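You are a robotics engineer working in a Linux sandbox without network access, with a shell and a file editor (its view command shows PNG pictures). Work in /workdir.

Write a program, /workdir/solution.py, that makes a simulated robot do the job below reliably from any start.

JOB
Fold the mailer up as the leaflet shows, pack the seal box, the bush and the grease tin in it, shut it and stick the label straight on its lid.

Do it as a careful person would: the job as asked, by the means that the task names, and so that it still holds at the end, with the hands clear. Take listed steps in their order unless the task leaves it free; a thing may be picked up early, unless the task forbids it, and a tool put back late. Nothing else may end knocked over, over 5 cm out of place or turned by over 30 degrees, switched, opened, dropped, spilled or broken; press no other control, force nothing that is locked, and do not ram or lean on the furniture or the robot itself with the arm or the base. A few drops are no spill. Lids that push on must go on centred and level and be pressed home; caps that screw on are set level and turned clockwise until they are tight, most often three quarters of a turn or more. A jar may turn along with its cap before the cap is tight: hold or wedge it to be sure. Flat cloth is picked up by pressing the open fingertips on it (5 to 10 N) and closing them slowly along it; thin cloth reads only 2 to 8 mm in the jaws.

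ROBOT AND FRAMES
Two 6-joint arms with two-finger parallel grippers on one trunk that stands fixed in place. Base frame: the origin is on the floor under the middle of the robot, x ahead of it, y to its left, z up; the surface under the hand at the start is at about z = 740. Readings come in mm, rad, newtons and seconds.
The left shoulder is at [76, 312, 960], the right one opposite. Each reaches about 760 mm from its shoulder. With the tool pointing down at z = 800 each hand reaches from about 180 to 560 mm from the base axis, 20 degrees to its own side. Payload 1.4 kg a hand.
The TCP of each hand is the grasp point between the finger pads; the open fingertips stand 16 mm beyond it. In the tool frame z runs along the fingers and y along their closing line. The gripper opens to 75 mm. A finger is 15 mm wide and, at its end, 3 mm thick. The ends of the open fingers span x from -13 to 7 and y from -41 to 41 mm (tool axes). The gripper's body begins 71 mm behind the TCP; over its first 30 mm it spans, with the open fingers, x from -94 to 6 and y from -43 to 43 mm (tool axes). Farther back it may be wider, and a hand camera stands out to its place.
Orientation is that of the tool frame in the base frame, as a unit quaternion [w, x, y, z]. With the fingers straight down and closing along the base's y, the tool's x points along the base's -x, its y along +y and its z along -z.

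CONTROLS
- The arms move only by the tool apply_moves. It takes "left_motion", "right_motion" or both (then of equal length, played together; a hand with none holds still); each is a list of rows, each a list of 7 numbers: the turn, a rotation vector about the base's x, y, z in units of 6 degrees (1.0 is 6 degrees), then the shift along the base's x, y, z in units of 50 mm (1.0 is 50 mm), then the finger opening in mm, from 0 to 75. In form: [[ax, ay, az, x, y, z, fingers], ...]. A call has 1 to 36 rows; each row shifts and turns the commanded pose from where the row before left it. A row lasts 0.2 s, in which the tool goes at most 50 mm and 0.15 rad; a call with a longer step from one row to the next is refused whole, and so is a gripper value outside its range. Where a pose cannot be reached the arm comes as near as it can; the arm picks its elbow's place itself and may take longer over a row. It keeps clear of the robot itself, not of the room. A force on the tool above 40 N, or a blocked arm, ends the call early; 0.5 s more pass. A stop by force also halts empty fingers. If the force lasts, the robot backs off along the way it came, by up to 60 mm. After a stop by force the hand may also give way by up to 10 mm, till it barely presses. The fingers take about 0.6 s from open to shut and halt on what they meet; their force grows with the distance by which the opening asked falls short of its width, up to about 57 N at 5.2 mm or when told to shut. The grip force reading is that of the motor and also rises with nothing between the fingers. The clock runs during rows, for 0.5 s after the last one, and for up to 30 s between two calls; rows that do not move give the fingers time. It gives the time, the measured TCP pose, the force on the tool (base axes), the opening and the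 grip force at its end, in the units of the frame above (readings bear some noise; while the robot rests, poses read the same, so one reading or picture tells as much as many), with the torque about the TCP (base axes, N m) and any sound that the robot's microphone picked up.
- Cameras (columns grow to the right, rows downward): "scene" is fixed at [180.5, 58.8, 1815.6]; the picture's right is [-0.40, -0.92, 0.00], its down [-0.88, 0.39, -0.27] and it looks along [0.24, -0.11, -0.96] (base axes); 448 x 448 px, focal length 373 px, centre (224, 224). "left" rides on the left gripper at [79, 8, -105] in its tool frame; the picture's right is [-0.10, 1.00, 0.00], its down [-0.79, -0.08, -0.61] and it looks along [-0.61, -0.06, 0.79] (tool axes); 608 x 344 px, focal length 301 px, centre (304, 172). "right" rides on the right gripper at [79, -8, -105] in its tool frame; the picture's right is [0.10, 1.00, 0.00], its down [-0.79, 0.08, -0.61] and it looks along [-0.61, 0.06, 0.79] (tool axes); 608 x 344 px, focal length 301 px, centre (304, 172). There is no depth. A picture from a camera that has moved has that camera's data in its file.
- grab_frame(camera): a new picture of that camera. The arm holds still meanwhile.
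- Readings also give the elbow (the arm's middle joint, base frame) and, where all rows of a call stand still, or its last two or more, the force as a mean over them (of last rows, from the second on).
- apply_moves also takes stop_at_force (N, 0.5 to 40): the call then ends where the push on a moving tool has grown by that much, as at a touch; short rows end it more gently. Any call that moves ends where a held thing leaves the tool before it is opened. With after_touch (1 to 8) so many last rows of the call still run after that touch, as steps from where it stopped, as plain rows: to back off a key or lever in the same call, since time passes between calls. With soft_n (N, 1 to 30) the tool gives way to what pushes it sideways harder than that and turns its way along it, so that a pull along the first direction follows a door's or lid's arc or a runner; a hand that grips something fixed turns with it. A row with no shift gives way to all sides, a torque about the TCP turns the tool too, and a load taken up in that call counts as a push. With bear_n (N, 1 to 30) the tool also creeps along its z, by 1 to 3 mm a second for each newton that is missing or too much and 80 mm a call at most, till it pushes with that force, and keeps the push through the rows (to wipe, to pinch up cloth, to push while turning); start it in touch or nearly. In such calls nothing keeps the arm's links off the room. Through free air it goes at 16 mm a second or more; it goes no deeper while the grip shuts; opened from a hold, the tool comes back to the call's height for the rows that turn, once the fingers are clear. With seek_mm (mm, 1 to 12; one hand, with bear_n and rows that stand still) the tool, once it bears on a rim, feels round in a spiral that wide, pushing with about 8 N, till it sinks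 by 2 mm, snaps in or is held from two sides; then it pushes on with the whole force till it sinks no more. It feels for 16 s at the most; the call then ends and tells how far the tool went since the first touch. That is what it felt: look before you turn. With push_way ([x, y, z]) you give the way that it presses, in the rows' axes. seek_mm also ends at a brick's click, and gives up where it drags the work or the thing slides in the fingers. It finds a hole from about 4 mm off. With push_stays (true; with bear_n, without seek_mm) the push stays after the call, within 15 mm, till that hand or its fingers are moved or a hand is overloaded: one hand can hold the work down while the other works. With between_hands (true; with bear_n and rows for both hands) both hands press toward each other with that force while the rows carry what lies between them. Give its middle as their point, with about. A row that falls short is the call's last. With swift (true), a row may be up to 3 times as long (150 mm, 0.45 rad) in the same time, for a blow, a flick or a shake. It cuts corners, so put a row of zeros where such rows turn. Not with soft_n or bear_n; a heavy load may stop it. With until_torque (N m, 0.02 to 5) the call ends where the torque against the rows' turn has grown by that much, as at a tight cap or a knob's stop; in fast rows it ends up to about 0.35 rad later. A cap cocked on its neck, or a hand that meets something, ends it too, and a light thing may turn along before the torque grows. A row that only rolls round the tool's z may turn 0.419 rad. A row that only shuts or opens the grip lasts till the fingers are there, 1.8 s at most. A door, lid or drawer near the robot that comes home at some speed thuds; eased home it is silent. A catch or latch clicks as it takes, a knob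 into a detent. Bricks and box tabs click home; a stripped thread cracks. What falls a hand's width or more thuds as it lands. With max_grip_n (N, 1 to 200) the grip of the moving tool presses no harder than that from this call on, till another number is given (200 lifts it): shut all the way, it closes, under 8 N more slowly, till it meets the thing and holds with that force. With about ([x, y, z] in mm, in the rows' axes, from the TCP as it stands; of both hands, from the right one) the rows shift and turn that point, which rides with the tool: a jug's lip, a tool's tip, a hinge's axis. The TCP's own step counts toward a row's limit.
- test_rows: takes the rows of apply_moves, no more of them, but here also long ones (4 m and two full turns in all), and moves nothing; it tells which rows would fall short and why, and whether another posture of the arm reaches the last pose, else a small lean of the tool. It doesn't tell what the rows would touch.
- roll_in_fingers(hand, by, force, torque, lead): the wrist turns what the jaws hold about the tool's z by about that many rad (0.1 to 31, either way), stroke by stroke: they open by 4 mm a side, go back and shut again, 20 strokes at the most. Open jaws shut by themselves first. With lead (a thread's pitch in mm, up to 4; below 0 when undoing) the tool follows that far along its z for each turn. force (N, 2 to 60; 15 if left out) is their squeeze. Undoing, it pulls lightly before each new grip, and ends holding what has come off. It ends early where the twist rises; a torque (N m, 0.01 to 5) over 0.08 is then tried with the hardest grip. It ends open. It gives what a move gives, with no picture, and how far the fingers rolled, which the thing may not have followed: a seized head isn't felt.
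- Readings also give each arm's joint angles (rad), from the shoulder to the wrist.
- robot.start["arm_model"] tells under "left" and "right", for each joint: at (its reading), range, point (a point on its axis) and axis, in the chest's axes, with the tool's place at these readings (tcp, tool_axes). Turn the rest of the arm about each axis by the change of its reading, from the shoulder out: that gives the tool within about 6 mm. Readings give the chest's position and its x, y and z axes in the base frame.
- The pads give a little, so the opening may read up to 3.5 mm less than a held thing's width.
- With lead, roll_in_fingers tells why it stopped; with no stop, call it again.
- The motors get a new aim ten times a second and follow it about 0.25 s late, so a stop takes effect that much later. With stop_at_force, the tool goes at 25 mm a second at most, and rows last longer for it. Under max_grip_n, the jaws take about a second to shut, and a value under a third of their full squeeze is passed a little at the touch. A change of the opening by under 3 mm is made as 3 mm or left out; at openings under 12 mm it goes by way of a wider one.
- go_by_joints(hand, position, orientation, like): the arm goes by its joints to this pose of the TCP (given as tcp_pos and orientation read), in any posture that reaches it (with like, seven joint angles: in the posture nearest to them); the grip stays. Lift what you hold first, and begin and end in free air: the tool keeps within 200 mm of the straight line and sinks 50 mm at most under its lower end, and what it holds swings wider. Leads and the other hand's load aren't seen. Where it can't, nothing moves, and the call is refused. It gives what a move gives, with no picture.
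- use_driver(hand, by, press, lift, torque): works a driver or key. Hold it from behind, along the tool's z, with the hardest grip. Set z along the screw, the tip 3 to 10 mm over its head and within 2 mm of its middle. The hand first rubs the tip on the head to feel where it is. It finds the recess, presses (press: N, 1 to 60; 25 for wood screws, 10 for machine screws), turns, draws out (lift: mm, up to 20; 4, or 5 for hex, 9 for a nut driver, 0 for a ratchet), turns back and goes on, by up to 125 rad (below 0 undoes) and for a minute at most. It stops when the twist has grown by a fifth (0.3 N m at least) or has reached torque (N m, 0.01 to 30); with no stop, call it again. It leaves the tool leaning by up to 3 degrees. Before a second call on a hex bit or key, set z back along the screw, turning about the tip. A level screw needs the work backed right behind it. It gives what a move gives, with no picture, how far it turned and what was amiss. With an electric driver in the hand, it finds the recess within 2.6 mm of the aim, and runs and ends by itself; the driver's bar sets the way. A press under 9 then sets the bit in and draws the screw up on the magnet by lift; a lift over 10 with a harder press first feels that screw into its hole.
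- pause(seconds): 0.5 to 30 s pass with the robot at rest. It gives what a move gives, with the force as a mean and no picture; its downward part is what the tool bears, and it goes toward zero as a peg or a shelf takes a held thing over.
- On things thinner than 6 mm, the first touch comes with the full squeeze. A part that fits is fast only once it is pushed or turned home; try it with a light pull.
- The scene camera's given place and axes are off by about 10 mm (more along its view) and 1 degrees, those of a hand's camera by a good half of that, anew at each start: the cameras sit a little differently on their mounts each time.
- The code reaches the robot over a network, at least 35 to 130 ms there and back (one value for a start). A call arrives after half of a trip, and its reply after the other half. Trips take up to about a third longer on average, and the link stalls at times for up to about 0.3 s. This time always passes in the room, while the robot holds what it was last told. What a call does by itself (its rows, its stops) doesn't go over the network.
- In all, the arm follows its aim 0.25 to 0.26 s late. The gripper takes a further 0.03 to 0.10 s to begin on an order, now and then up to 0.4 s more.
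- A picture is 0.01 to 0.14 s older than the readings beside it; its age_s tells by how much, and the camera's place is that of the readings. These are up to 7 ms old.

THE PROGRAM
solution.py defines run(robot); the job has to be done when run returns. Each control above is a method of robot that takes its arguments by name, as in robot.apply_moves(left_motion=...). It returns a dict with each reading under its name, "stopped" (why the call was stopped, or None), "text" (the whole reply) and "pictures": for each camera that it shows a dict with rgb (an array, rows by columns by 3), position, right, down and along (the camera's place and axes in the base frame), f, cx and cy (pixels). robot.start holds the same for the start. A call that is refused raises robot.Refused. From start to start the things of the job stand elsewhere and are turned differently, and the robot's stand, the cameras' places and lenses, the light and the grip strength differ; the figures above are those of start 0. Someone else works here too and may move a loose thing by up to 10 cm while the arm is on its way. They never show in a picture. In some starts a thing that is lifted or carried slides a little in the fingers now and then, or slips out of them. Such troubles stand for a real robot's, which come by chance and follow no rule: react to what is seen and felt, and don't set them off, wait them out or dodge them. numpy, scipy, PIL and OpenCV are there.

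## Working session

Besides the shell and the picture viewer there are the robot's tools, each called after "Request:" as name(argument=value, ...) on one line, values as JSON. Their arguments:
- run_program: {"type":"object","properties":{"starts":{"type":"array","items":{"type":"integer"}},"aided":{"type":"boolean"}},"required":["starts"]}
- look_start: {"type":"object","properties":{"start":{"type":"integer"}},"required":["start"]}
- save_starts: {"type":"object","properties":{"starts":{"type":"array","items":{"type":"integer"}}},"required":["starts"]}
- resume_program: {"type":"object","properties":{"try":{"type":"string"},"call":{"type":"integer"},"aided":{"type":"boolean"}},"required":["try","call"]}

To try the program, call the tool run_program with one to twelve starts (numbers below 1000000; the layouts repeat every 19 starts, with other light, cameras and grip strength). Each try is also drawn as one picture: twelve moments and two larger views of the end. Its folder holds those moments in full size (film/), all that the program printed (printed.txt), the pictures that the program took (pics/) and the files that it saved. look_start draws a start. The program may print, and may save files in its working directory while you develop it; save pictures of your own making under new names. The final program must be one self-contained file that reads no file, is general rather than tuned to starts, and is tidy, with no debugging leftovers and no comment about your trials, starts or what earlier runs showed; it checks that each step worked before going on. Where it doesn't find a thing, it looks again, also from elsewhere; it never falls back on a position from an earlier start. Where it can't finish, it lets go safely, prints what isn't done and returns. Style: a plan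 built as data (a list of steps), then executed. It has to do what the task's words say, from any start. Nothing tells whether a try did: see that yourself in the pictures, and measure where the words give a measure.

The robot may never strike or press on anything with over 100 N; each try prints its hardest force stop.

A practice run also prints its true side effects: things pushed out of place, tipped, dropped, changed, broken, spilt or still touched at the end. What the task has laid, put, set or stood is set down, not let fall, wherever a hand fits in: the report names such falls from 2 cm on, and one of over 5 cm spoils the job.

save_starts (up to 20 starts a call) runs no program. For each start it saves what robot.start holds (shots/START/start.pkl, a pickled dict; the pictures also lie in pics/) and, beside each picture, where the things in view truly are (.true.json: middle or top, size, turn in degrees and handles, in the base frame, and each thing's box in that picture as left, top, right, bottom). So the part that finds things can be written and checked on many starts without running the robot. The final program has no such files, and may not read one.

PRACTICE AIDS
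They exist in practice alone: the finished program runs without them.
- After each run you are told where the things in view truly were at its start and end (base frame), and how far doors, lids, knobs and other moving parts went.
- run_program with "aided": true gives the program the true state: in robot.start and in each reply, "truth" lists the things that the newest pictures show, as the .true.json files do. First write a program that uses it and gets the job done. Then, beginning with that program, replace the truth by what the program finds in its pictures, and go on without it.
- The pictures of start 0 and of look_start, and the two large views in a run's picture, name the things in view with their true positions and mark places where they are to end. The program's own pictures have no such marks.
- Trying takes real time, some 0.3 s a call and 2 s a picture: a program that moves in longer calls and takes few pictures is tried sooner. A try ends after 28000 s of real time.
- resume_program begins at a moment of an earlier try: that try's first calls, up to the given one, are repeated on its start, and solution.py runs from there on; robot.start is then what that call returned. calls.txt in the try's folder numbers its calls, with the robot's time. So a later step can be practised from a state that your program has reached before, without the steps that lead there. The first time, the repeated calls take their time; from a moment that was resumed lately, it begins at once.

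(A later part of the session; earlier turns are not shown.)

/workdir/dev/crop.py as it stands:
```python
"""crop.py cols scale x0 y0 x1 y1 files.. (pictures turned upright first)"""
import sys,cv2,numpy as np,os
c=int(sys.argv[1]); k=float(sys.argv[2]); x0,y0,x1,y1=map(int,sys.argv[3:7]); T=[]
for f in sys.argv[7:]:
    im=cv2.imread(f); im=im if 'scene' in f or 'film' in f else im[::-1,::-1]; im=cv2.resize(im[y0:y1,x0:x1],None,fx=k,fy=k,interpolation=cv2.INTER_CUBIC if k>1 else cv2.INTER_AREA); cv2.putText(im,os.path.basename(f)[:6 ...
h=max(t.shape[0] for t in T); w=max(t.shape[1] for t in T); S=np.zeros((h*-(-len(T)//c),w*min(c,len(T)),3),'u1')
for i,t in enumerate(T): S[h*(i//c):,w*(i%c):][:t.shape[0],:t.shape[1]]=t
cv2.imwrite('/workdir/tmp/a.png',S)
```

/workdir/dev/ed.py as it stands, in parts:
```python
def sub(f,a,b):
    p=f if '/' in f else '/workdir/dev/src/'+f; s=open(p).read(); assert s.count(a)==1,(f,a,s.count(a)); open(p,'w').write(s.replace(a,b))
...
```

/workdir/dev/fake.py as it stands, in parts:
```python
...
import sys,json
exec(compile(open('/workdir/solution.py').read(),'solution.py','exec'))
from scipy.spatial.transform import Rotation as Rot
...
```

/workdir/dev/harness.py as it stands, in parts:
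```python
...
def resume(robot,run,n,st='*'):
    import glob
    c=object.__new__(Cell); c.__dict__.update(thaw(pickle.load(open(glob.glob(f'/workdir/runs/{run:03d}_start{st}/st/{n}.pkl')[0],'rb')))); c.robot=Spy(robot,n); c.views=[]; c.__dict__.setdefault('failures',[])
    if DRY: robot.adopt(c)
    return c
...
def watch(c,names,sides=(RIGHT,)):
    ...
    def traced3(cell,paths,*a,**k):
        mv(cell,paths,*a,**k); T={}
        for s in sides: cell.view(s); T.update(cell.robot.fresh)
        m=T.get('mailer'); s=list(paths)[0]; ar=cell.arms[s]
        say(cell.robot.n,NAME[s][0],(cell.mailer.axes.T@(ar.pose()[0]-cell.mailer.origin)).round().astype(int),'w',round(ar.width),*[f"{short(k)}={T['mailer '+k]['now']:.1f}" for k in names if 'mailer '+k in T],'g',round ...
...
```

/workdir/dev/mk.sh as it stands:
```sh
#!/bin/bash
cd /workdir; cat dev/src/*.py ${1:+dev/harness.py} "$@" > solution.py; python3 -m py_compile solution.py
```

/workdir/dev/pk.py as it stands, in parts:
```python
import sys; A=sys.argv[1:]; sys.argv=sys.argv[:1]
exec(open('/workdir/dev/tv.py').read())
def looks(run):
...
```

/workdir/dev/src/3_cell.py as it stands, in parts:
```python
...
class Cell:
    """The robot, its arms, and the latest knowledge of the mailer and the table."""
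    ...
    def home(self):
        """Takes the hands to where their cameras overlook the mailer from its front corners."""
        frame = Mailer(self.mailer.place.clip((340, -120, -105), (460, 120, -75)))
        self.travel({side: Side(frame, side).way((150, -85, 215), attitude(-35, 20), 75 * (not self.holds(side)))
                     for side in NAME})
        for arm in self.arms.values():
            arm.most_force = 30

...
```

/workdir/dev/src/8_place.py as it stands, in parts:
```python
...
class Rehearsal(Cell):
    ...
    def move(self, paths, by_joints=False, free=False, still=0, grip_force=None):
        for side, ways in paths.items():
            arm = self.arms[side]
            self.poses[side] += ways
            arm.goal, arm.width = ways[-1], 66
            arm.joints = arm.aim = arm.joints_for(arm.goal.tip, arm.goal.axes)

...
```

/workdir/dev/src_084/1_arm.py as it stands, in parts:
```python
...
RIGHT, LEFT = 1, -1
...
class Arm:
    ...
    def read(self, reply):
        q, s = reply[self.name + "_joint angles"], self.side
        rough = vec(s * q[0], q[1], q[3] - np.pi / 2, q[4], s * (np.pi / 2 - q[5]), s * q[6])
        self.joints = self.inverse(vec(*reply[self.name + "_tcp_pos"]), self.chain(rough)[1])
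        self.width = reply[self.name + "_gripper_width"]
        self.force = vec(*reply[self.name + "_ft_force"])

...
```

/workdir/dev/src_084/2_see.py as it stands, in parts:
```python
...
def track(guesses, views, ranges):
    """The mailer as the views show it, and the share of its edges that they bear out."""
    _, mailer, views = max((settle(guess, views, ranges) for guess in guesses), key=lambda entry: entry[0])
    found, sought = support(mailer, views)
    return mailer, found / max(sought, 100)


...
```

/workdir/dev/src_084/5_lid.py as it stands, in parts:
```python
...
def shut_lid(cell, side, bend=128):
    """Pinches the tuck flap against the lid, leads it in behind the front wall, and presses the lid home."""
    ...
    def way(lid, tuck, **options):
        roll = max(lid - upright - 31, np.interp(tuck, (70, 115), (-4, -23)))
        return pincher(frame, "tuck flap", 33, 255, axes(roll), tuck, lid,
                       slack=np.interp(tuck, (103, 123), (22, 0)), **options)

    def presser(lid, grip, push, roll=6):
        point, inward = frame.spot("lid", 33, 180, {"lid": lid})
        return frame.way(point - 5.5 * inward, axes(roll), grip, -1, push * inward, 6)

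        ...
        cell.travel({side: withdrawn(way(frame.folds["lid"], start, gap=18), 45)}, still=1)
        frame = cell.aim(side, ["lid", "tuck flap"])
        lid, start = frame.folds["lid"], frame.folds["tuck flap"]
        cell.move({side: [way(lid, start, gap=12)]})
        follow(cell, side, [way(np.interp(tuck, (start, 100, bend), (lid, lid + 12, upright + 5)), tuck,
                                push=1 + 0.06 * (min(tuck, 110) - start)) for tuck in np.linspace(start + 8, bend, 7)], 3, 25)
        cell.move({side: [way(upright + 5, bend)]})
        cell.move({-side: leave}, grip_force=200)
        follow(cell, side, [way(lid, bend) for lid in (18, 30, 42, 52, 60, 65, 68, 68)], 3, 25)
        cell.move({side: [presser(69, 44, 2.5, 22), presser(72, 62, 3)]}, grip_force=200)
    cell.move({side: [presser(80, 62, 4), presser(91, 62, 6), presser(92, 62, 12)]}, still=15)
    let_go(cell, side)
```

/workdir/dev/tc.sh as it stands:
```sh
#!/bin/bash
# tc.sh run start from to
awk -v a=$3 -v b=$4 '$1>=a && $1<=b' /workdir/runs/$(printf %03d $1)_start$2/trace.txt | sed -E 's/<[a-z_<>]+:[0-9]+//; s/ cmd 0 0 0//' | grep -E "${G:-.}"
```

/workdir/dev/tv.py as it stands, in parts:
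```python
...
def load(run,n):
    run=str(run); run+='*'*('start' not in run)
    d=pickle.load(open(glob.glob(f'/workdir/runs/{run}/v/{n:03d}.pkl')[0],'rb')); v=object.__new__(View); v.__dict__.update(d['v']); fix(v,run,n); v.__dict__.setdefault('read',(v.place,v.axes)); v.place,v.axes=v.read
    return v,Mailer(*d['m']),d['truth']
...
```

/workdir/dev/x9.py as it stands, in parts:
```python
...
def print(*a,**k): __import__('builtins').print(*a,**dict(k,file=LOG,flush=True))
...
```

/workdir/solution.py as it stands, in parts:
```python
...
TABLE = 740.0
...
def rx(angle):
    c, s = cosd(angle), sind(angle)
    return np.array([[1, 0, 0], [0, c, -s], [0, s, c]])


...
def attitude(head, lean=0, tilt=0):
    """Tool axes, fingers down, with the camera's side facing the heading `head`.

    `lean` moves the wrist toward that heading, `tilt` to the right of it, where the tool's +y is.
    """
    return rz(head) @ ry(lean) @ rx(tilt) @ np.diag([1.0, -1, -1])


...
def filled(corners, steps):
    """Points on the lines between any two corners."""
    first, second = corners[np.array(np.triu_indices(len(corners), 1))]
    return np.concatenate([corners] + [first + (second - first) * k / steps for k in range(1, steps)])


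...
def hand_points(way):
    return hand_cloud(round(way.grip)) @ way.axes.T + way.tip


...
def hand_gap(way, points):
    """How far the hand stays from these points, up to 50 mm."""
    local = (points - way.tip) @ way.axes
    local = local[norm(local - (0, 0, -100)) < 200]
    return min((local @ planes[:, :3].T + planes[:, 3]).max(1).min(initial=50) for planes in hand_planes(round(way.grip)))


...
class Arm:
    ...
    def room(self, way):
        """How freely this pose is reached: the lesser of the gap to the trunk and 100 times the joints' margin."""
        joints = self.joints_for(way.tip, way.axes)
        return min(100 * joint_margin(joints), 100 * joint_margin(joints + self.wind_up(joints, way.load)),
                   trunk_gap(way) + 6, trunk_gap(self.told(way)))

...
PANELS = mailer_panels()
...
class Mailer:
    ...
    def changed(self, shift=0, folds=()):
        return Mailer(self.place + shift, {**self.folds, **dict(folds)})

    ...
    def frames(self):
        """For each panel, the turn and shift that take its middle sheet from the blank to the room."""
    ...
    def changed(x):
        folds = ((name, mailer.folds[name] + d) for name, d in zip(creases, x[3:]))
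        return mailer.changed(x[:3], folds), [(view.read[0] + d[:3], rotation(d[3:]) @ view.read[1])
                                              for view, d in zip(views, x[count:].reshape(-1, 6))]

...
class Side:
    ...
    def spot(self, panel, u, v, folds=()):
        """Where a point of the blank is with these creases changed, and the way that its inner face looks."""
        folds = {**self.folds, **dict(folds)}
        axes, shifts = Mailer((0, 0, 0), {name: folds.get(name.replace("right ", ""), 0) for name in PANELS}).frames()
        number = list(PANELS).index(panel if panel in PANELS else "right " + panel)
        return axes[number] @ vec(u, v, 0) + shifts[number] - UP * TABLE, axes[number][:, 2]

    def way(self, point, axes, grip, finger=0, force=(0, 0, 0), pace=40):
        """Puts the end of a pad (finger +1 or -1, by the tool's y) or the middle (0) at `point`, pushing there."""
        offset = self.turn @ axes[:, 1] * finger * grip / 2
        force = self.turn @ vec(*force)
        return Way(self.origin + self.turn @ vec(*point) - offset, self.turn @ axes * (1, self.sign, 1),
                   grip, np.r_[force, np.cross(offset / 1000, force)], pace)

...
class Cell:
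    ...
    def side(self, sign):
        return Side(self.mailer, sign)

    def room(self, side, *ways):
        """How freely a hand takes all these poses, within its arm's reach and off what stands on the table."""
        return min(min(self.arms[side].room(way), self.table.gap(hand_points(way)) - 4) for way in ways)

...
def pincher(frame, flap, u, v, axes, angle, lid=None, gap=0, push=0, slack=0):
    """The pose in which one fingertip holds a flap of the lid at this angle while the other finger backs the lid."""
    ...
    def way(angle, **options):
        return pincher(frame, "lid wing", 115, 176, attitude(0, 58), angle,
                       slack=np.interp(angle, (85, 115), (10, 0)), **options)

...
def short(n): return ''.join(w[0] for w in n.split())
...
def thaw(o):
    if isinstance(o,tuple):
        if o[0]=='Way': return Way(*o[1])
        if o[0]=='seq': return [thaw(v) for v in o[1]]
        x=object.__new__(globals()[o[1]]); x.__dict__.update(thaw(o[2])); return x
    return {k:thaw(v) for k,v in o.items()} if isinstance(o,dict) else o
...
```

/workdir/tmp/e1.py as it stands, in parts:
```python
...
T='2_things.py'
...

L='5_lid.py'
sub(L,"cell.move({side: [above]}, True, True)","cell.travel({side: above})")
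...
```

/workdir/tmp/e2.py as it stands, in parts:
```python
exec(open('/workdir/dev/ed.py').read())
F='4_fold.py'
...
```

Request:
resume_program(try="runs/084_start2", call=728, aided=true)

```text
start 2: the program ran to its end; ended at 1474 s after 40 calls; force stops 0; side effects: none; picture: runs/091_start2/film.png
truly, at the start (base frame, mm): mailer middle [431.0, 134.0, 741.0], turned -86.0 degrees; seal box middle [308.0, 402.0, 748.0], turned -155.0 degrees; mailer inside top [435.0, 135.0, 743.0], turned -86.0 degrees; bush middle [572.0, 328.0, 749.0], turned 164.0 degrees; grease tin middle [525.0, 404.0, 749.0], turned -95.0 degrees; label middle [466.0, -234.0, 815.0], turned -88.0 degrees; mailer left front ear middle [341.0, 239.0, 741.0], turned to -0.0 degrees (shut 90.0, open 0.0); mailer right front ear middle [357.0, 18.0, 741.0], turned to -0.0 degrees (shut 90.0, open 0.0); mailer left inner wall middle [417.0, 320.0, 741.0], turned to 0.0 degrees (shut 90.0, open 0.0); mailer left wall top middle [420.0, 287.0, 741.0], turned to 0.0 degrees (shut 90.0, open 0.0); mailer left outer wall middle [422.0, 255.0, 741.0], turned to -0.0 degrees (shut 90.0, open 0.0); mailer front wall middle [348.0, 128.0, 741.0], turned to 0.0 degrees (shut 90.0, open 0.0); mailer right outer wall middle [440.0, 14.0, 741.0], turned to -0.0 degrees (shut 90.0, open 0.0); mailer right wall top middle [442.0, -19.0, 741.0], turned to 0.0 degrees (shut 90.0, open 0.0); mailer right inner wall middle [445.0, -51.0, 741.0], turned to 0.0 degrees (shut 90.0, open 0.0); mailer left back ear middle [505.0, 251.0, 741.0], turned to 0.0 degrees (shut 90.0, open 0.0)
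truly, at the end (base frame, mm): mailer middle [438.0, 44.0, 741.0], turned -77.0 degrees; label middle [466.0, -234.0, 815.0], turned -88.0 degrees; mailer left wall top middle [418.0, 130.0, 801.0], turned to 81.8 degrees (shut 90.0, open 0.0); mailer lid middle [439.0, 44.0, 798.0], turned to 91.3 degrees (shut 90.0, open 0.0); mailer right wall top middle [459.0, -41.0, 801.0], turned to 82.9 degrees (shut 90.0, open 0.0); mailer left inner wall middle [419.0, 126.0, 772.0], turned to 97.4 degrees (shut 90.0, open 0.0); mailer front wall middle [386.0, 32.0, 771.0], turned to 89.2 degrees (shut 90.0, open 0.0); mailer tuck flap middle [388.0, 32.0, 770.0], turned to 88.3 degrees (shut 90.0, open 0.0); mailer left outer wall middle [417.0, 133.0, 771.0], turned to 89.6 degrees (shut 90.0, open 0.0); mailer right outer wall middle [460.0, -44.0, 771.0], turned to 89.6 degrees (shut 90.0, open 0.0); mailer back wall middle [490.0, 57.0, 771.0], turned to 91.3 degrees (shut 90.0, open 0.0); label feeder middle [503.0, -233.0, 777.0], turned -88.0 degrees; leaflet middle [805.0, 163.0, 873.0], turned -93.0 degrees
truly, parts that move: mailer left front ear turns from 90 (shut) to 0 (open) degrees: -0 at the start, -0 to 162.4 on the way, 89.5 at the end; mailer right front ear turns from 90 (shut) to 0 (open) degrees: -0 at the start, -0 to 162.1 on the way, 89.5 at the end; mailer left inner wall turns from 90 (shut) to 0 (open) degrees: 0 at the start, 0 to 108.5 on the way, 97.4 at the end; mailer left wall top turns from 90 (shut) to 0 (open) degrees: 0 at the start, -0.1 to 98 on the way, 81.8 at the end; mailer left outer wall turns from 90 (shut) to 0 (open) degrees: -0 at the start, -0.2 to 90.6 on the way, 89.6 at the end; mailer front wall turns from 90 (shut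) to 0 (open) degrees: 0 at the start, 0 to 123.2 on the way, 89.2 at the end; mailer right outer wall turns from 90 (shut) to 0 (open) degrees: -0 at the start, -0 to 90.5 on the way, 89.6 at the end; mailer right wall top turns from 90 (shut) to 0 (open) degrees: 0 at the start, -0.7 to 98 on the way, 82.9 at the end
```

```bash
cd /workdir; cat runs/091*/log.txt | cut -c1-170; ls runs/091*/v/*.png | xargs -n1 basename | tr '\n' ' '
```

```text
   aim l [-4.1 -0.8 -0.3] -0.1
   745 detour r 1 shut_lid 0.1
748 l [-35  29 140] w 40 l=4.6 tf=123.1 rlw=91.1 llw=86.0 g 2 F [-1 -4 -3] [441  43 741 -77   0]
750 l [-35  13 127] w 40 l=18.2 tf=128.3 rlw=91.1 llw=86.0 g 1 F [ 1  0 -3] [441  43 741 -77   0]
752 l [-34   2 117] w 40 fw=89.6 l=27.2 tf=131.7 rlw=91.1 llw=86.0 g 2 F [ 1 -3 -4] [441  43 741 -77   0]
754 l [-34  -7 105] w 40 fw=89.6 l=38.5 tf=132.2 rlw=91.1 llw=87.2 g 2 F [ 1 -1 -4] [441  43 741 -77   0]
756 l [-34 -14  94] w 40 fw=89.6 l=48.1 tf=132.3 rlw=91.1 llw=87.9 g 2 F [ 0 -1 -4] [441  43 741 -77   0]
758 l [-34 -15  88] w 40 fw=89.6 l=53.8 tf=132.9 rlw=91.1 llw=88.0 g 2 F [-1  0 -4] [441  43 741 -77   0]
760 l [-34 -17  83] w 40 fw=89.6 l=57.3 tf=132.7 rlw=91.1 llw=88.1 g 4 F [ 2  2 -5] [441  43 741 -77   0]
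762 l [-35 -16  83] w 40 fw=89.6 l=57.4 tf=132.7 rlw=91.1 llw=88.1 g 3 F [ 0  2 -3] [441  43 741 -77   0]
764 l [-35 -31  88] w 62 fw=89.5 l=60.3 tf=105.1 rlw=91.1 llw=88.2 g 1 F [-1 -3 -2] [438  44 741 -77   0]
766 l [-38 -42  57] w 62 fw=89.2 l=91.3 tf=88.3 llw=89.0 g 1 F [  1   2 -13] [438  44 741 -77   0]
768 l [-38 -44 123] w 62 fw=89.2 l=91.3 tf=88.3 llw=89.0 g 0 F [0 0 2] [438  44 741 -77   0]
735_left.png 748_right.png 750_right.png 752_right.png 754_right.png 756_right.png 758_right.png 760_right.png 762_right.png 764_right.png 766_right.png 768_right.png 
```

```bash
cd /workdir; for s in 2 4 6 9 11 15 18; do echo -n "$s: "; grep -B1 -E "^==.*(wing|tuck)" runs/084_start$s/log.txt | grep -oE " (rlw|llw|tf|l)=[-0-9]+/[-0-9]+" | tr -d '\n'; echo; done; dev/tc.sh 84 18 600 622 | grep -E " R at" | cut -c1-110; python3 dev/crop.py 3 0.7 0 0 608 344 runs/084_start18/v/{667,689,690,692,693}*.png runs/091_start2/v/762_right.png
```

```text
2:  rlw=91/94 llw=91/91 l=-99/-11 tf=68/73
4:  rlw=91/93 llw=91/92 l=-99/-11 tf=68/72
6:  rlw=91/92 llw=92/94 l=-99/-11 tf=68/73
9:  rlw=92/92 llw=92/93 l=-99/-11 tf=69/75
11:  rlw=90/90 llw=93/94 l=-99/-11 tf=68/75
15:  rlw=93/94 llw=93/93 l=-99/-10 tf=67/73
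18:  rlw=91/92 llw=90/91 l=-99/-11 tf=69/71
600 travel:2 R at 151 -83 214 err 1 2 -1 F 0 -2 0 w 75 g 0
601 travel:2 R at 88 -37 98 err 1 -1 -1 F 0 0 -2 w 38 g 0
602 anchor:6 R at 88 -19 44 err 1 -3 0 F 0 3 -1 w 38 g 0
603 anchor:7 R at 87 -17 45 err 0 -1 1 F -1 0 -2 w 9 g 30
604 anchor:8 R at 88 -22 37 err 1 -6 -7 cmd 0 0 -16 F -2 5 -23 w 9 g 31[ WARN:0@0.007] global loadsave.cpp:275 findDecoder imread_('runs/084_start18/v/667*.png'): can't open/read file: check file path/integrity
Traceback (most recent call last):
  File "/workdir/dev/crop.py", line 5, in <module>
    im=cv2.imread(f); im=im if 'scene' in f or 'film' in f else im[::-1,::-1]; im=cv2.resize(im[y0:y1,x0:x1],None,fx=k,fy=k,interpolation=cv2.INTER_CUBIC if k>1 else cv2.INTER_AREA); cv2.putText(im,os.path.basename(f)[:6],(2,12),0,.45,(0,255,255)); T.append(im)
                                                                ~~^^^^^^^^^^^
TypeError: 'NoneType' object is not subscriptable
```

View /workdir/tmp/a.png

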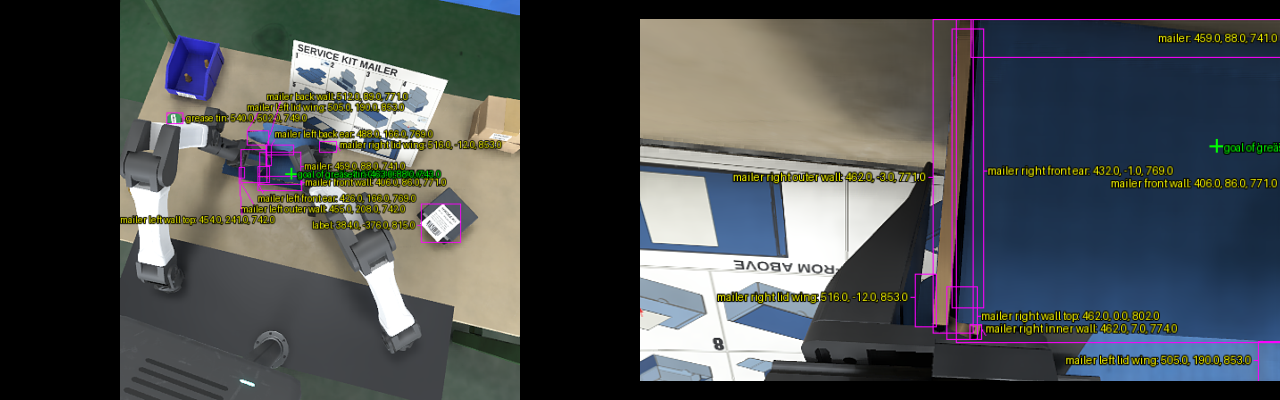

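```bash
cd /workdir; ls runs/084_start18/v/*.png | xargs -n1 basename | awk -F_ '$1>650 && $1<696' | tr '\n' ' '; python3 dev/crop.py 3 0.7 0 0 608 344 $(ls runs/084_start18/v/*.png | awk -F/ '{n=$NF+0} (n==657||n==666||n==689||n==692||n==693)') runs/091_start2/v/762_right.png; dev/tc.sh 84 18 667 687 | grep -v " r at" | cut -c1-100
```

```text
654_right.png 655_left.png 657_right.png 658_left.png 659_scene.png 666_left.png 689_right.png 690_left.png 692_right.png 693_left.png 694_scene.png 667 shut_lid:24 L at -38 97 194 err -1 3 0 F 0 -1 -1 w 59 g 0
668 follow:4 L at -39 81 176 err -2 5 -3 cmd 0 0 -1 F -1 -4 -1 w 59 g 0
669 follow:4 L at -38 64 168 err -1 -3 -3 cmd 0 -1 -2 F 0 3 -1 w 59 g 0
670 follow:4 L at -37 58 162 err 0 0 0 cmd 0 -1 -2 F -1 -2 -2 w 62 g 0
671 follow:4 L at -36 50 151 err 1 -3 -2 cmd 0 -1 -2 F 1 0 -2 w 62 g 0
672 follow:4 L at -36 43 145 err 1 -2 0 cmd 0 -1 -1 F 1 2 -2 w 54 g 0
673 follow:4 L at -37 39 139 err 0 1 0 cmd 0 -1 -1 F 0 4 -1 w 46 g 0
674 follow:4 L at -35 40 139 err 2 5 6 F 1 -2 -4 w 38 g 2
675 shut_lid:27 L at -35 40 139 err 1 6 6 F 0 -4 -2 w 38 g 2
676 shut_lid:28 R at 88 -34 98 err 1 2 -1 F 0 -1 0 w 38 g 0
677 follow:4 L at -34 28 135 err 2 6 9 F 1 1 -2 w 42 g 1
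678 follow:4 L at -34 14 124 err 2 5 5 cmd 0 0 -1 F 0 -2 -2 w 39 g 2
679 follow:4 L at -34 3 114 err 3 6 6 cmd 0 -1 -1 F 1 -1 -4 w 39 g 3
680 follow:4 L at -32 2 107 err 4 13 10 cmd -1 -1 -2 F 0 -2 -4 w 39 g 2
681 follow:4 L at -32 -1 102 err 4 14 15 cmd -1 -2 -2 F 0 -1 -5 w 40 g 5
682 follow:4 L at -32 -5 96 err 4 13 15 cmd -1 -2 -1 F 1 0 -6 w 40 g 4
683 follow:4 L at -32 -7 93 err 5 12 16 cmd -1 -2 -1 F -1 0 -5 w 39 g 4
684 follow:4 L at -31 -7 92 err 5 12 15 cmd -1 -2 -2 F 1 2 -6 w 40 g 5
685 shut_lid:30 L at -33 -17 93 err 4 20 9 cmd 0 -1 -3 F -1 -2 -4 w 62 g 2
686 shut_lid:31 L at -35 -16 76 err 1 26 15 cmd 0 0 -12 F 5 1 -21 w 62 g 1
687 let_go:1 L at -42 -40 117 err -5 3 -4 F 1 0 1 w 63 g 0
```

View /workdir/tmp/a.png

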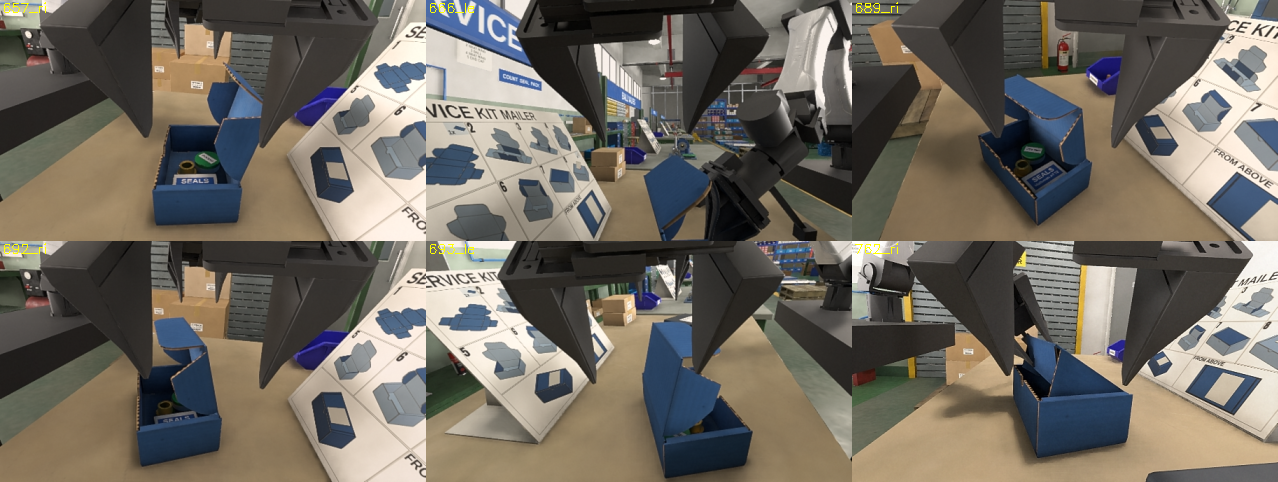

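```bash
cd /workdir; sed -i 's/        for s in sides: cell.view(s); T.update(cell.robot.fresh)/        for s in sides: (cell.view(s) if s else cell.scene_view()); T.update(cell.robot.fresh)/' dev/harness.py; cat > tmp/e.py <<'E'
exec(open('/workdir/dev/ed.py').read())
sub('5_lid.py','''roll = max(lid - upright - 31, np.interp''','''roll = max(min(lid - upright - 31, 38), np.interp''')
sub('5_lid.py','''(18, 30, 42, 52, 60, 65, 68, 68)], 3, 25)
        cell.move({side: [presser(69, 44, 2.5, 22), presser(72, 62, 3)]}, grip_force=200)''','''(18, 30, 42, 52, 62, 70, 77, 77)], 3.5, 25)
        cell.move({side: [presser(73, 44, 3, 22), presser(76, 62, 3.5)]}, grip_force=200)''')
E
python3 tmp/e.py; cat > dev/x10.py <<'E'
@guard
def run(robot):
    c=resume(robot,84,659,18); c.home()
    watch(c,['lid','tuck flap','right lid wing','left lid wing'],(RIGHT,LEFT,0))
    shut_lid(c,LEFT); Cell.move=traced2
E
dev/mk.sh dev/x9.py dev/x10.py
```

```text
(no output)
```

Request:
resume_program(try="runs/084_start18", call=659, aided=true)

```text
start 18: the program ran to its end; ended at 1318 s after 106 calls; force stops 0; side effects: pk mailer lid is still touched; pk mailer flap is still touched; picture: runs/092_start18/film.png
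truly, at the start (base frame, mm): mailer middle [371.0, -14.0, 741.0], turned -95.0 degrees; seal box middle [305.0, 251.0, 748.0], turned 58.0 degrees; mailer inside top [375.0, -14.0, 743.0], turned -95.0 degrees; bush middle [252.0, 155.0, 749.0], turned -147.0 degrees; grease tin middle [412.0, 361.0, 749.0], turned 136.0 degrees; label middle [413.0, -334.0, 815.0], turned -122.0 degrees; mailer right front ear middle [280.0, -118.0, 741.0], turned to -0.0 degrees (shut 90.0, open 0.0); mailer right outer wall middle [361.0, -134.0, 741.0], turned to -0.0 degrees (shut 90.0, open 0.0); mailer right wall top middle [359.0, -166.0, 741.0], turned to 0.0 degrees (shut 90.0, open 0.0); mailer right inner wall middle [356.0, -199.0, 741.0], turned to 0.0 degrees (shut 90.0, open 0.0); mailer front wall middle [288.0, -7.0, 741.0], turned to 0.0 degrees (shut 90.0, open 0.0); mailer left front ear middle [298.0, 104.0, 741.0], turned to -0.0 degrees (shut 90.0, open 0.0); mailer right back ear middle [444.0, -131.0, 741.0], turned to 0.0 degrees (shut 90.0, open 0.0); mailer left inner wall middle [386.0, 171.0, 741.0], turned to 0.0 degrees (shut 90.0, open 0.0); mailer left wall top middle [383.0, 139.0, 741.0], turned to 0.0 degrees (shut 90.0, open 0.0); mailer left outer wall middle [381.0, 107.0, 741.0], turned to -0.0 degrees (shut 90.0, open 0.0)
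truly, at the end (base frame, mm): mailer middle [404.0, 90.0, 741.0], turned -68.0 degrees; seal box middle [416.0, 56.0, 751.0], turned 21.0 degrees; mailer inside top [408.0, 91.0, 743.0], turned -68.0 degrees; bush middle [385.0, 98.0, 752.0], turned -37.0 degrees; grease tin middle [413.0, 130.0, 752.0], turned 150.0 degrees; label middle [413.0, -334.0, 815.0], turned -122.0 degrees; mailer right lid wing middle [450.0, 18.0, 844.0], turned to 79.3 degrees (shut 90.0, open 0.0); mailer left lid wing middle [388.0, 171.0, 844.0], turned to 85.2 degrees (shut 90.0, open 0.0); mailer right wall top middle [437.0, 8.0, 801.0], turned to 80.2 degrees (shut 90.0, open 0.0); mailer tuck flap middle [404.0, 90.0, 882.0], turned to 114.3 degrees (shut 90.0, open 0.0); mailer lid middle [438.0, 103.0, 850.0], turned to 17.5 degrees (shut 90.0, open 0.0); mailer left wall top middle [371.0, 171.0, 800.0], turned to 93.7 degrees (shut 90.0, open 0.0); mailer right front ear middle [408.0, -3.0, 770.0], turned to 89.5 degrees (shut 90.0, open 0.0); mailer right inner wall middle [435.0, 12.0, 773.0], turned to 99.1 degrees (shut 90.0, open 0.0); mailer right outer wall middle [438.0, 5.0, 771.0], turned to 89.6 degrees (shut 90.0, open 0.0); mailer left inner wall middle [373.0, 167.0, 771.0], turned to 85.6 degrees (shut 90.0, open 0.0)
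truly, parts that move: mailer right front ear turns from 90 (shut) to 0 (open) degrees: -0 at the start, -0 to 164.6 on the way, 89.5 at the end; mailer right outer wall turns from 90 (shut) to 0 (open) degrees: -0 at the start, -0 to 90.5 on the way, 89.6 at the end; mailer right wall top turns from 90 (shut) to 0 (open) degrees: 0 at the start, 0 to 97.6 on the way, 80.2 at the end; mailer right inner wall turns from 90 (shut) to 0 (open) degrees: 0 at the start, 0 to 110.5 on the way, 99.1 at the end; mailer front wall turns from 90 (shut) to 0 (open) degrees: 0 at the start, 0 to 126.1 on the way, 89.6 at the end; mailer left front ear turns from 90 (shut) to 0 (open) degrees: -0 at the start, -0 to 167.4 on the way, 89.5 at the end; mailer right back ear turns from 90 (shut) to 0 (open) degrees: 0 at the start, -6.7 to 172 on the way, 89.5 at the end; mailer left inner wall turns from 90 (shut) to 0 (open) degrees: 0 at the start, 0 to 109.7 on the way, 85.6 at the end
```

```bash
cd /workdir; cat runs/092*/log.txt | cut -c1-170
```

```text
664 r [ 85 -37 101] w 38 l=-15.6 tf=69.0 rlw=90.6 g 0 F [ 0 -1  0] [450  88 741 -78   0]
668 r [ 88 -14  43] w 38 l=-15.6 tf=69.0 rlw=90.6 g 0 F [ 0  1 -1] [450  88 741 -78   0]
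672 r [ 87 -13  44] w 9 l=-15.6 tf=69.0 rlw=90.6 g 29 F [ 1  0 -1] [450  89 741 -78   0]
676 r [ 87 -18  38] w 9 l=-15.6 tf=69.0 rlw=90.6 g 29 F [ -1   3 -20] [450  89 741 -78   0]
680 l [-68  92 229] w 59 l=-15.6 tf=69.0 rlw=90.6 llw=84.2 g 0 F [-1  0  1] [450  89 741 -78   0]
   aim l [-3.7 -1.  -2.1] 0.0
685 l [-38  97 193] w 59 l=-15.6 tf=69.0 rlw=90.6 llw=84.2 g 0 F [ 0 -4  0] [450  89 741 -78   0]
689 l [-39  81 176] w 59 l=-10.4 tf=75.0 rlw=90.6 llw=84.2 g 0 F [ 0 -2 -1] [450  89 741 -78   0]
693 l [-37  65 170] w 59 l=-9.3 tf=86.1 rlw=90.6 llw=84.2 g 0 F [ 0  0 -1] [450  89 741 -78   0]
697 l [-36  55 160] w 62 l=-9.3 tf=99.3 rlw=90.6 llw=84.2 g 0 F [ 1  0 -1] [450  89 741 -78   0]
701 l [-36  51 151] w 62 l=-9.3 tf=106.5 rlw=90.6 llw=84.2 g 1 F [ 1  3 -2] [450  89 741 -78   0]
705 l [-37  45 147] w 54 l=-7.2 tf=111.2 rlw=90.6 llw=84.2 g 1 F [ 0 -4 -2] [450  89 741 -78   0]
709 l [-36  39 140] w 46 l=-4.7 tf=119.4 rlw=90.6 llw=84.2 g 1 F [ 0  3 -2] [450  89 741 -78   0]
713 l [-35  39 138] w 38 l=-3.9 tf=127.1 rlw=90.6 llw=84.2 g 1 F [ 0 -2 -3] [450  89 741 -78   0]
717 l [-35  40 139] w 38 l=-3.9 tf=126.9 rlw=90.6 llw=84.2 g 2 F [ 2 -3 -2] [450  89 741 -78   0]
721 r [ 88 -35  98] w 38 l=-4.0 tf=127.2 rlw=90.6 llw=84.2 g 0 F [0 1 0] [450  89 741 -78   0]
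725 l [-35  28 134] w 38 l=1.5 tf=129.1 rlw=90.6 llw=84.2 g 2 F [-1  1 -1] [448  88 741 -77   0]
729 l [-34  14 125] w 41 l=12.3 tf=132.7 rlw=90.6 llw=84.2 g 1 F [ 0  0 -2] [447  88 741 -77   0]
733 l [-34   2 114] w 41 l=24.2 tf=135.1 rlw=90.6 llw=84.2 g 1 F [ 0 -1 -3] [447  88 741 -77   0]
737 l [-33   1 106] w 41 l=25.5 tf=134.3 rlw=90.6 llw=84.2 g 2 F [ 1 -1 -4] [447  88 741 -77   0]
741 l [-32  -2 100] w 41 l=28.1 tf=133.1 rlw=90.6 llw=84.3 g 4 F [ 1 -1 -6] [444  87 742 -77   0]
745 l [-31  -9  91] w 42 l=37.8 tf=131.9 rlw=90.6 llw=86.8 g 6 F [ 1  2 -8] [443  86 742 -78   0]
749 l [-30  -6  83] w 44 l=44.0 tf=129.1 rlw=90.6 llw=87.7 g 7 F [ 1  0 -7] [447  88 741 -78   0]
  !! 750 ['stopped in row 1 (left hand): the held thing left the tool; the commanded pose is now the measured one']
753 l [-28   0  93] w 43 l=39.3 tf=130.1 rlw=90.6 llw=87.1 g 3 F [0 0 0] [451  87 744 -79   2]
757 l [-31 -10  90] w 61 l=30.5 tf=114.6 rlw=90.6 llw=87.1 g 5 F [ 1 -1 -8] [444  88 741 -78   0]
761 l [-31  -9  72] w 61 l=38.9 tf=124.9 rlw=90.6 llw=87.0 g 7 F [  3   2 -19] None
765 l [-42 -44 108] w 60 l=17.5 tf=114.3 rlw=79.3 llw=85.2 g 2 F [0 0 2] [404  90 741 -68   0]
```

```bash
cd /workdir; dev/mk.sh dev/x9.py; cat > tmp/q.py <<'E'
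import sys; sys.argv=['x']
exec(open('/workdir/solution.py').read())
c=object.__new__(Cell); c.__dict__.update(thaw(pickle.load(open('/workdir/runs/084_start18/st/659.pkl','rb'))))
M=c.mailer
def pts(m,name):
    ax,sh=m.frames(); k=list(PANELS).index(name); P=np.c_[np.array(PANELS[name].corners),np.zeros(len(PANELS[name].corners))]
    return filled(P,8)@ax[k].T+sh[k]
f=c.side(LEFT); up=90-f.folds['back wall']
print('tuck grasp: gap to wing, room')
for u,v in (30,244),(20,244),(10,244),(0,244),(20,252),(10,252),(0,252):
    r=[]
    for ang,lid,g in (60,-5,9),(100,-33,9),(120,-47,9),(69,-11,40):
        w=f.way(f.spot('tuck flap',u,v,{'tuck flap':ang,'lid':lid+up})[0],rx(ang+lid)@attitude(0,44),g)
        m=M.changed(folds={'tuck flap':ang,'lid':lid+up,'left lid wing':91})
        r.append((round(hand_gap(w,pts(m,'left lid wing'))),round(c.arms[LEFT].room(w))))
    print(u,v,r)
print('shut pinch')
for u in 33,20,10:
  r=[]
  for lid,tuck in (-10,76),(0,100),(4,115),(4,128),(42,128),(70,128):
    roll=max(min(lid-up-31,38),np.interp(tuck,(70,115),(-4,-23)))
    w=pincher(f,'tuck flap',u,255,rx(roll)@attitude(0,53),tuck,lid,slack=np.interp(tuck,(103,123),(22,0)))
    m=M.changed(folds={'tuck flap':tuck,'lid':lid,'left lid wing':91}); r.append((round(hand_gap(w,pts(m,'left lid wing'))),round(c.arms[LEFT].room(w))))
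  print(u,r)
print('wing pinch: gap to tuck, rooms')
for v,lean in (176,58),(165,58),(165,66),(160,66),(165,74),(176,74),(165,82):
  r=[]
  for ang in 85,120,156:
    w=pincher(f,'lid wing',115,v,attitude(0,lean),ang,slack=np.interp(ang,(85,115),(10,0))); w2=pincher(c.side(RIGHT),'lid wing',115,v,attitude(0,lean),ang)
    r.append((round(hand_gap(w,pts(M.changed(folds={'tuck flap':82}),'tuck flap'))),round(c.room(LEFT,w)),round(c.room(RIGHT,w2)),round(hand_points(w)[:,2].min()-TABLE)))
  print(v,lean,r)
print({short(k):round(a) for k,a in M.folds.items()})
E
python3 tmp/q.py
```

```text
tuck grasp: gap to wing, room
30 244 [(28, 58), (8, 53), (-1, 30), (20, 58)]
20 244 [(32, 61), (13, 53), (4, 31), (28, 60)]
10 244 [(40, 63), (20, 54), (11, 33), (35, 63)]
0 244 [(47, 65), (27, 55), (18, 34), (42, 65)]
20 252 [(38, 59), (18, 53), (9, 30), (33, 58)]
10 252 [(45, 62), (26, 54), (16, 32), (40, 61)]
0 252 [(50, 64), (33, 55), (23, 33), (48, 63)]
shut pinch
33 [(43, 63), (25, 54), (16, 47), (11, 49), (12, 77), (12, 42)]
20 [(50, 64), (27, 58), (15, 50), (10, 53), (9, 79), (9, 44)]
10 [(50, 65), (33, 59), (21, 53), (16, 55), (14, 80), (14, 46)]
wing pinch: gap to tuck, rooms
176 58 [(18, 54, 15, 104), (-3, 56, 15, 103), (-7, 57, 8, 99)]
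165 58 [(21, 54, 19, 93), (-1, 56, 20, 93), (-8, 57, 13, 89)]
165 66 [(25, 40, 27, 72), (4, 42, 30, 71), (-7, 43, 24, 67)]
160 66 [(27, 40, 29, 67), (5, 42, 32, 66), (-6, 43, 26, 63)]
165 74 [(29, 26, 26, 51), (10, 28, 27, 51), (-3, 30, 29, 47)]
176 74 [(23, 26, 26, 62), (5, 28, 27, 61), (-5, 30, 29, 58)]
165 82 [(32, 12, 12, 32), (16, 15, 15, 31), (4, 18, 16, 28)]
{'f': 0, 'fw': 89, 'bw': 88, 'l': -11, 'tf': 71, 'rfe': 90, 'rbe': 90, 'rlw': 92, 'row': 90, 'rwt': 82, 'riw': 98, 'lfe': 90, 'lbe': 90, 'llw': 86, 'low': 90, 'lwt': 82, 'liw': 98}
```

```bash
cd /workdir; sed -n '/^def settle/,$p' dev/src/2_see.py | head -60; cat > tmp/q.py <<'E'
import sys; sys.argv=['x']
exec(open('/workdir/dev/tv.py').read())
for run,ns in ('091',(756,)),('091',(762,)),('092',(735,736)),('092',(747,748)),('092',(736,)),('092',(748,)):
    L=[load(run,n) for n in ns]; V=[l[0] for l in L]; T={}
    for l in L: T.update(l[2])
    t=time.time(); m,sh=track([L[0][1].changed(folds={'lid':a,'tuck flap':132}) for a in (66,35)],V,{'lid':(15,85),'tuck flap':(100,145)})
    print(run,ns,[(round(m.folds[k]),T.get('mailer '+k,{}).get('now')) for k in('lid','tuck flap')],m.place-L[0][1].place,round(sh,2),round(time.time()-t,1))
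E
python3 tmp/q.py
```

```text
def settle(guess, views, ranges):
    """Fits a guess at the mailer to the views. Returns its likeness, the mailer and the views with their new poses.

    The creases named in `ranges` may be anywhere within them, and other bent ones may have sprung back a little.
    """
    views, fast = [copy(view) for view in views], {name: a for side in guess.walled for name, a in rolled_in(side).items()}
    fast.update({f"{name} lid wing": 90 for name in NAME.values() if guess.folds["lid"] > 72})
    bent = {name: (min(a, 0.75 * a) - 6, max(a, 0.75 * a) + 6) for name, a in guess.folds.items() if abs(a) > 3}
    ranges = {name: ranges.get(name) or bent[name] for name in PANELS
              if name in {**bent, **ranges} and name not in fast and not name.endswith("top")}
    guess = guess.changed(folds=fast)
    mailer = refine(climb(guess, views, ranges), views, list(ranges), (6, 3))
    for name, limits in ranges.items():
        mailer = scan_crease(mailer, guess, views, name, *limits)
    mailer = refine(mailer, views, list(ranges), (4, 3))
    mailer = mailer.changed(folds={name: np.clip(mailer.folds[name], *limits) for name, limits in ranges.items()})
    return likeness(mailer, guess, views), mailer, views


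def track(guesses, views, ranges):
    """The mailer as the views show it, and the share of its edges that they bear out."""
    _, mailer, views = max((settle(guess, views, ranges) for guess in guesses), key=lambda entry: entry[0])
    found, sought = support(mailer, views)
    return mailer, found / max(sought, 100)


def locate_camera(mailer, view):
    """The camera's pose from the blank's outline, with a weight matrix for it; None if it won't fit."""
    place, axes, x = view.place, view.axes, np.zeros(6)
    for reach in (36, 24, 14, 8, 4, 3):
        (numbers, flat, found, across), count = match_edges(mailer, view, reach)
        if len(found) < 40:
            return None
        points = mailer.points(numbers, flat)

        def misfit(x):
            pixels = view.project(points, place + x[:3], rotation(x[3:] / 3.5) @ axes)
            return np.r_[((pixels - found) * across).sum(1), x * reach / 150]

        fit = least_squares(misfit, x, loss="cauchy", f_scale=reach / 5)
        x = fit.x
        view.place, view.axes = place + x[:3], rotation(x[3:] / 3.5) @ axes
    if np.median(np.abs(fit.fun[:-6])) > 0.45 or len(found) < 0.7 * count:
        return None
    spread = np.linalg.inv(fit.jac.T @ fit.jac) * 0.3 ** 2 + np.eye(6) * 0.6 ** 2
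    return np.linalg.cholesky(np.linalg.inv(spread)).T


def locate_fingers(arm, views):
    """Points on the open fingertips' outline (tool axes), their pixels and the outline's normals."""
    tint = np.mean([np.abs(view.rgb[..., 2].astype(float) - view.rgb[..., 0]) for view in views], 0)
    grey = np.median(tint[:110]) - tint
    inside = (grey > 0.5 * np.median(grey[230:270, 150:190])).astype(float)
    corners = np.array([(7, 7, -5), (7, 3, 16), (7, 0, 16), (-7, 0, 16), (-19, 0, 0)]) + (0, arm.width / 2, 0)
    rows = [(mirror * (a + (b - a) * k), mirror * unit(b - a), mirror * vec(*normal))
            for mirror in (vec(1, 1, 1), vec(1, -1, 1))
            for a, b, normal, shares in zip(corners, corners[1:], [(0, 1, 0), (0, 0, 1), (0, -1, 0), (0, -1, 0)],
                                            [np.linspace(0.1, 0.85, 6), (0.4, 0.5, 0.6), (0.3, 0.5, 0.7), (0.3, 0.6)])
            for k in shares]
    points, tangents, normals = map(np.array, zip(*rows))
091 (756,) [(50, 48.1), (127, 132.3)] [ 0.5 -2.9  0.1] 0.89 1.1
091 (762,) [(59, 57.4), (122, 132.7)] [ 0.9 -5.3  0.1] 0.89 1.1
092 (735, 736) [(30, 25.5), (128, 134.3)] [-6.8 -4.1  2.2] 0.75 2.1
092 (747, 748) [(42, 44.0), (130, 129.1)] [-5.9  0.4 -0.6] 0.68 2.0
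092 (736,) [(26, 25.5), (132, 134.3)] [-4.8  1.1  0.9] 0.6 1.0
092 (748,) [(42, 44.0), (132, 129.1)] [-4.3  0.9  0.3] 0.58 1.0
```

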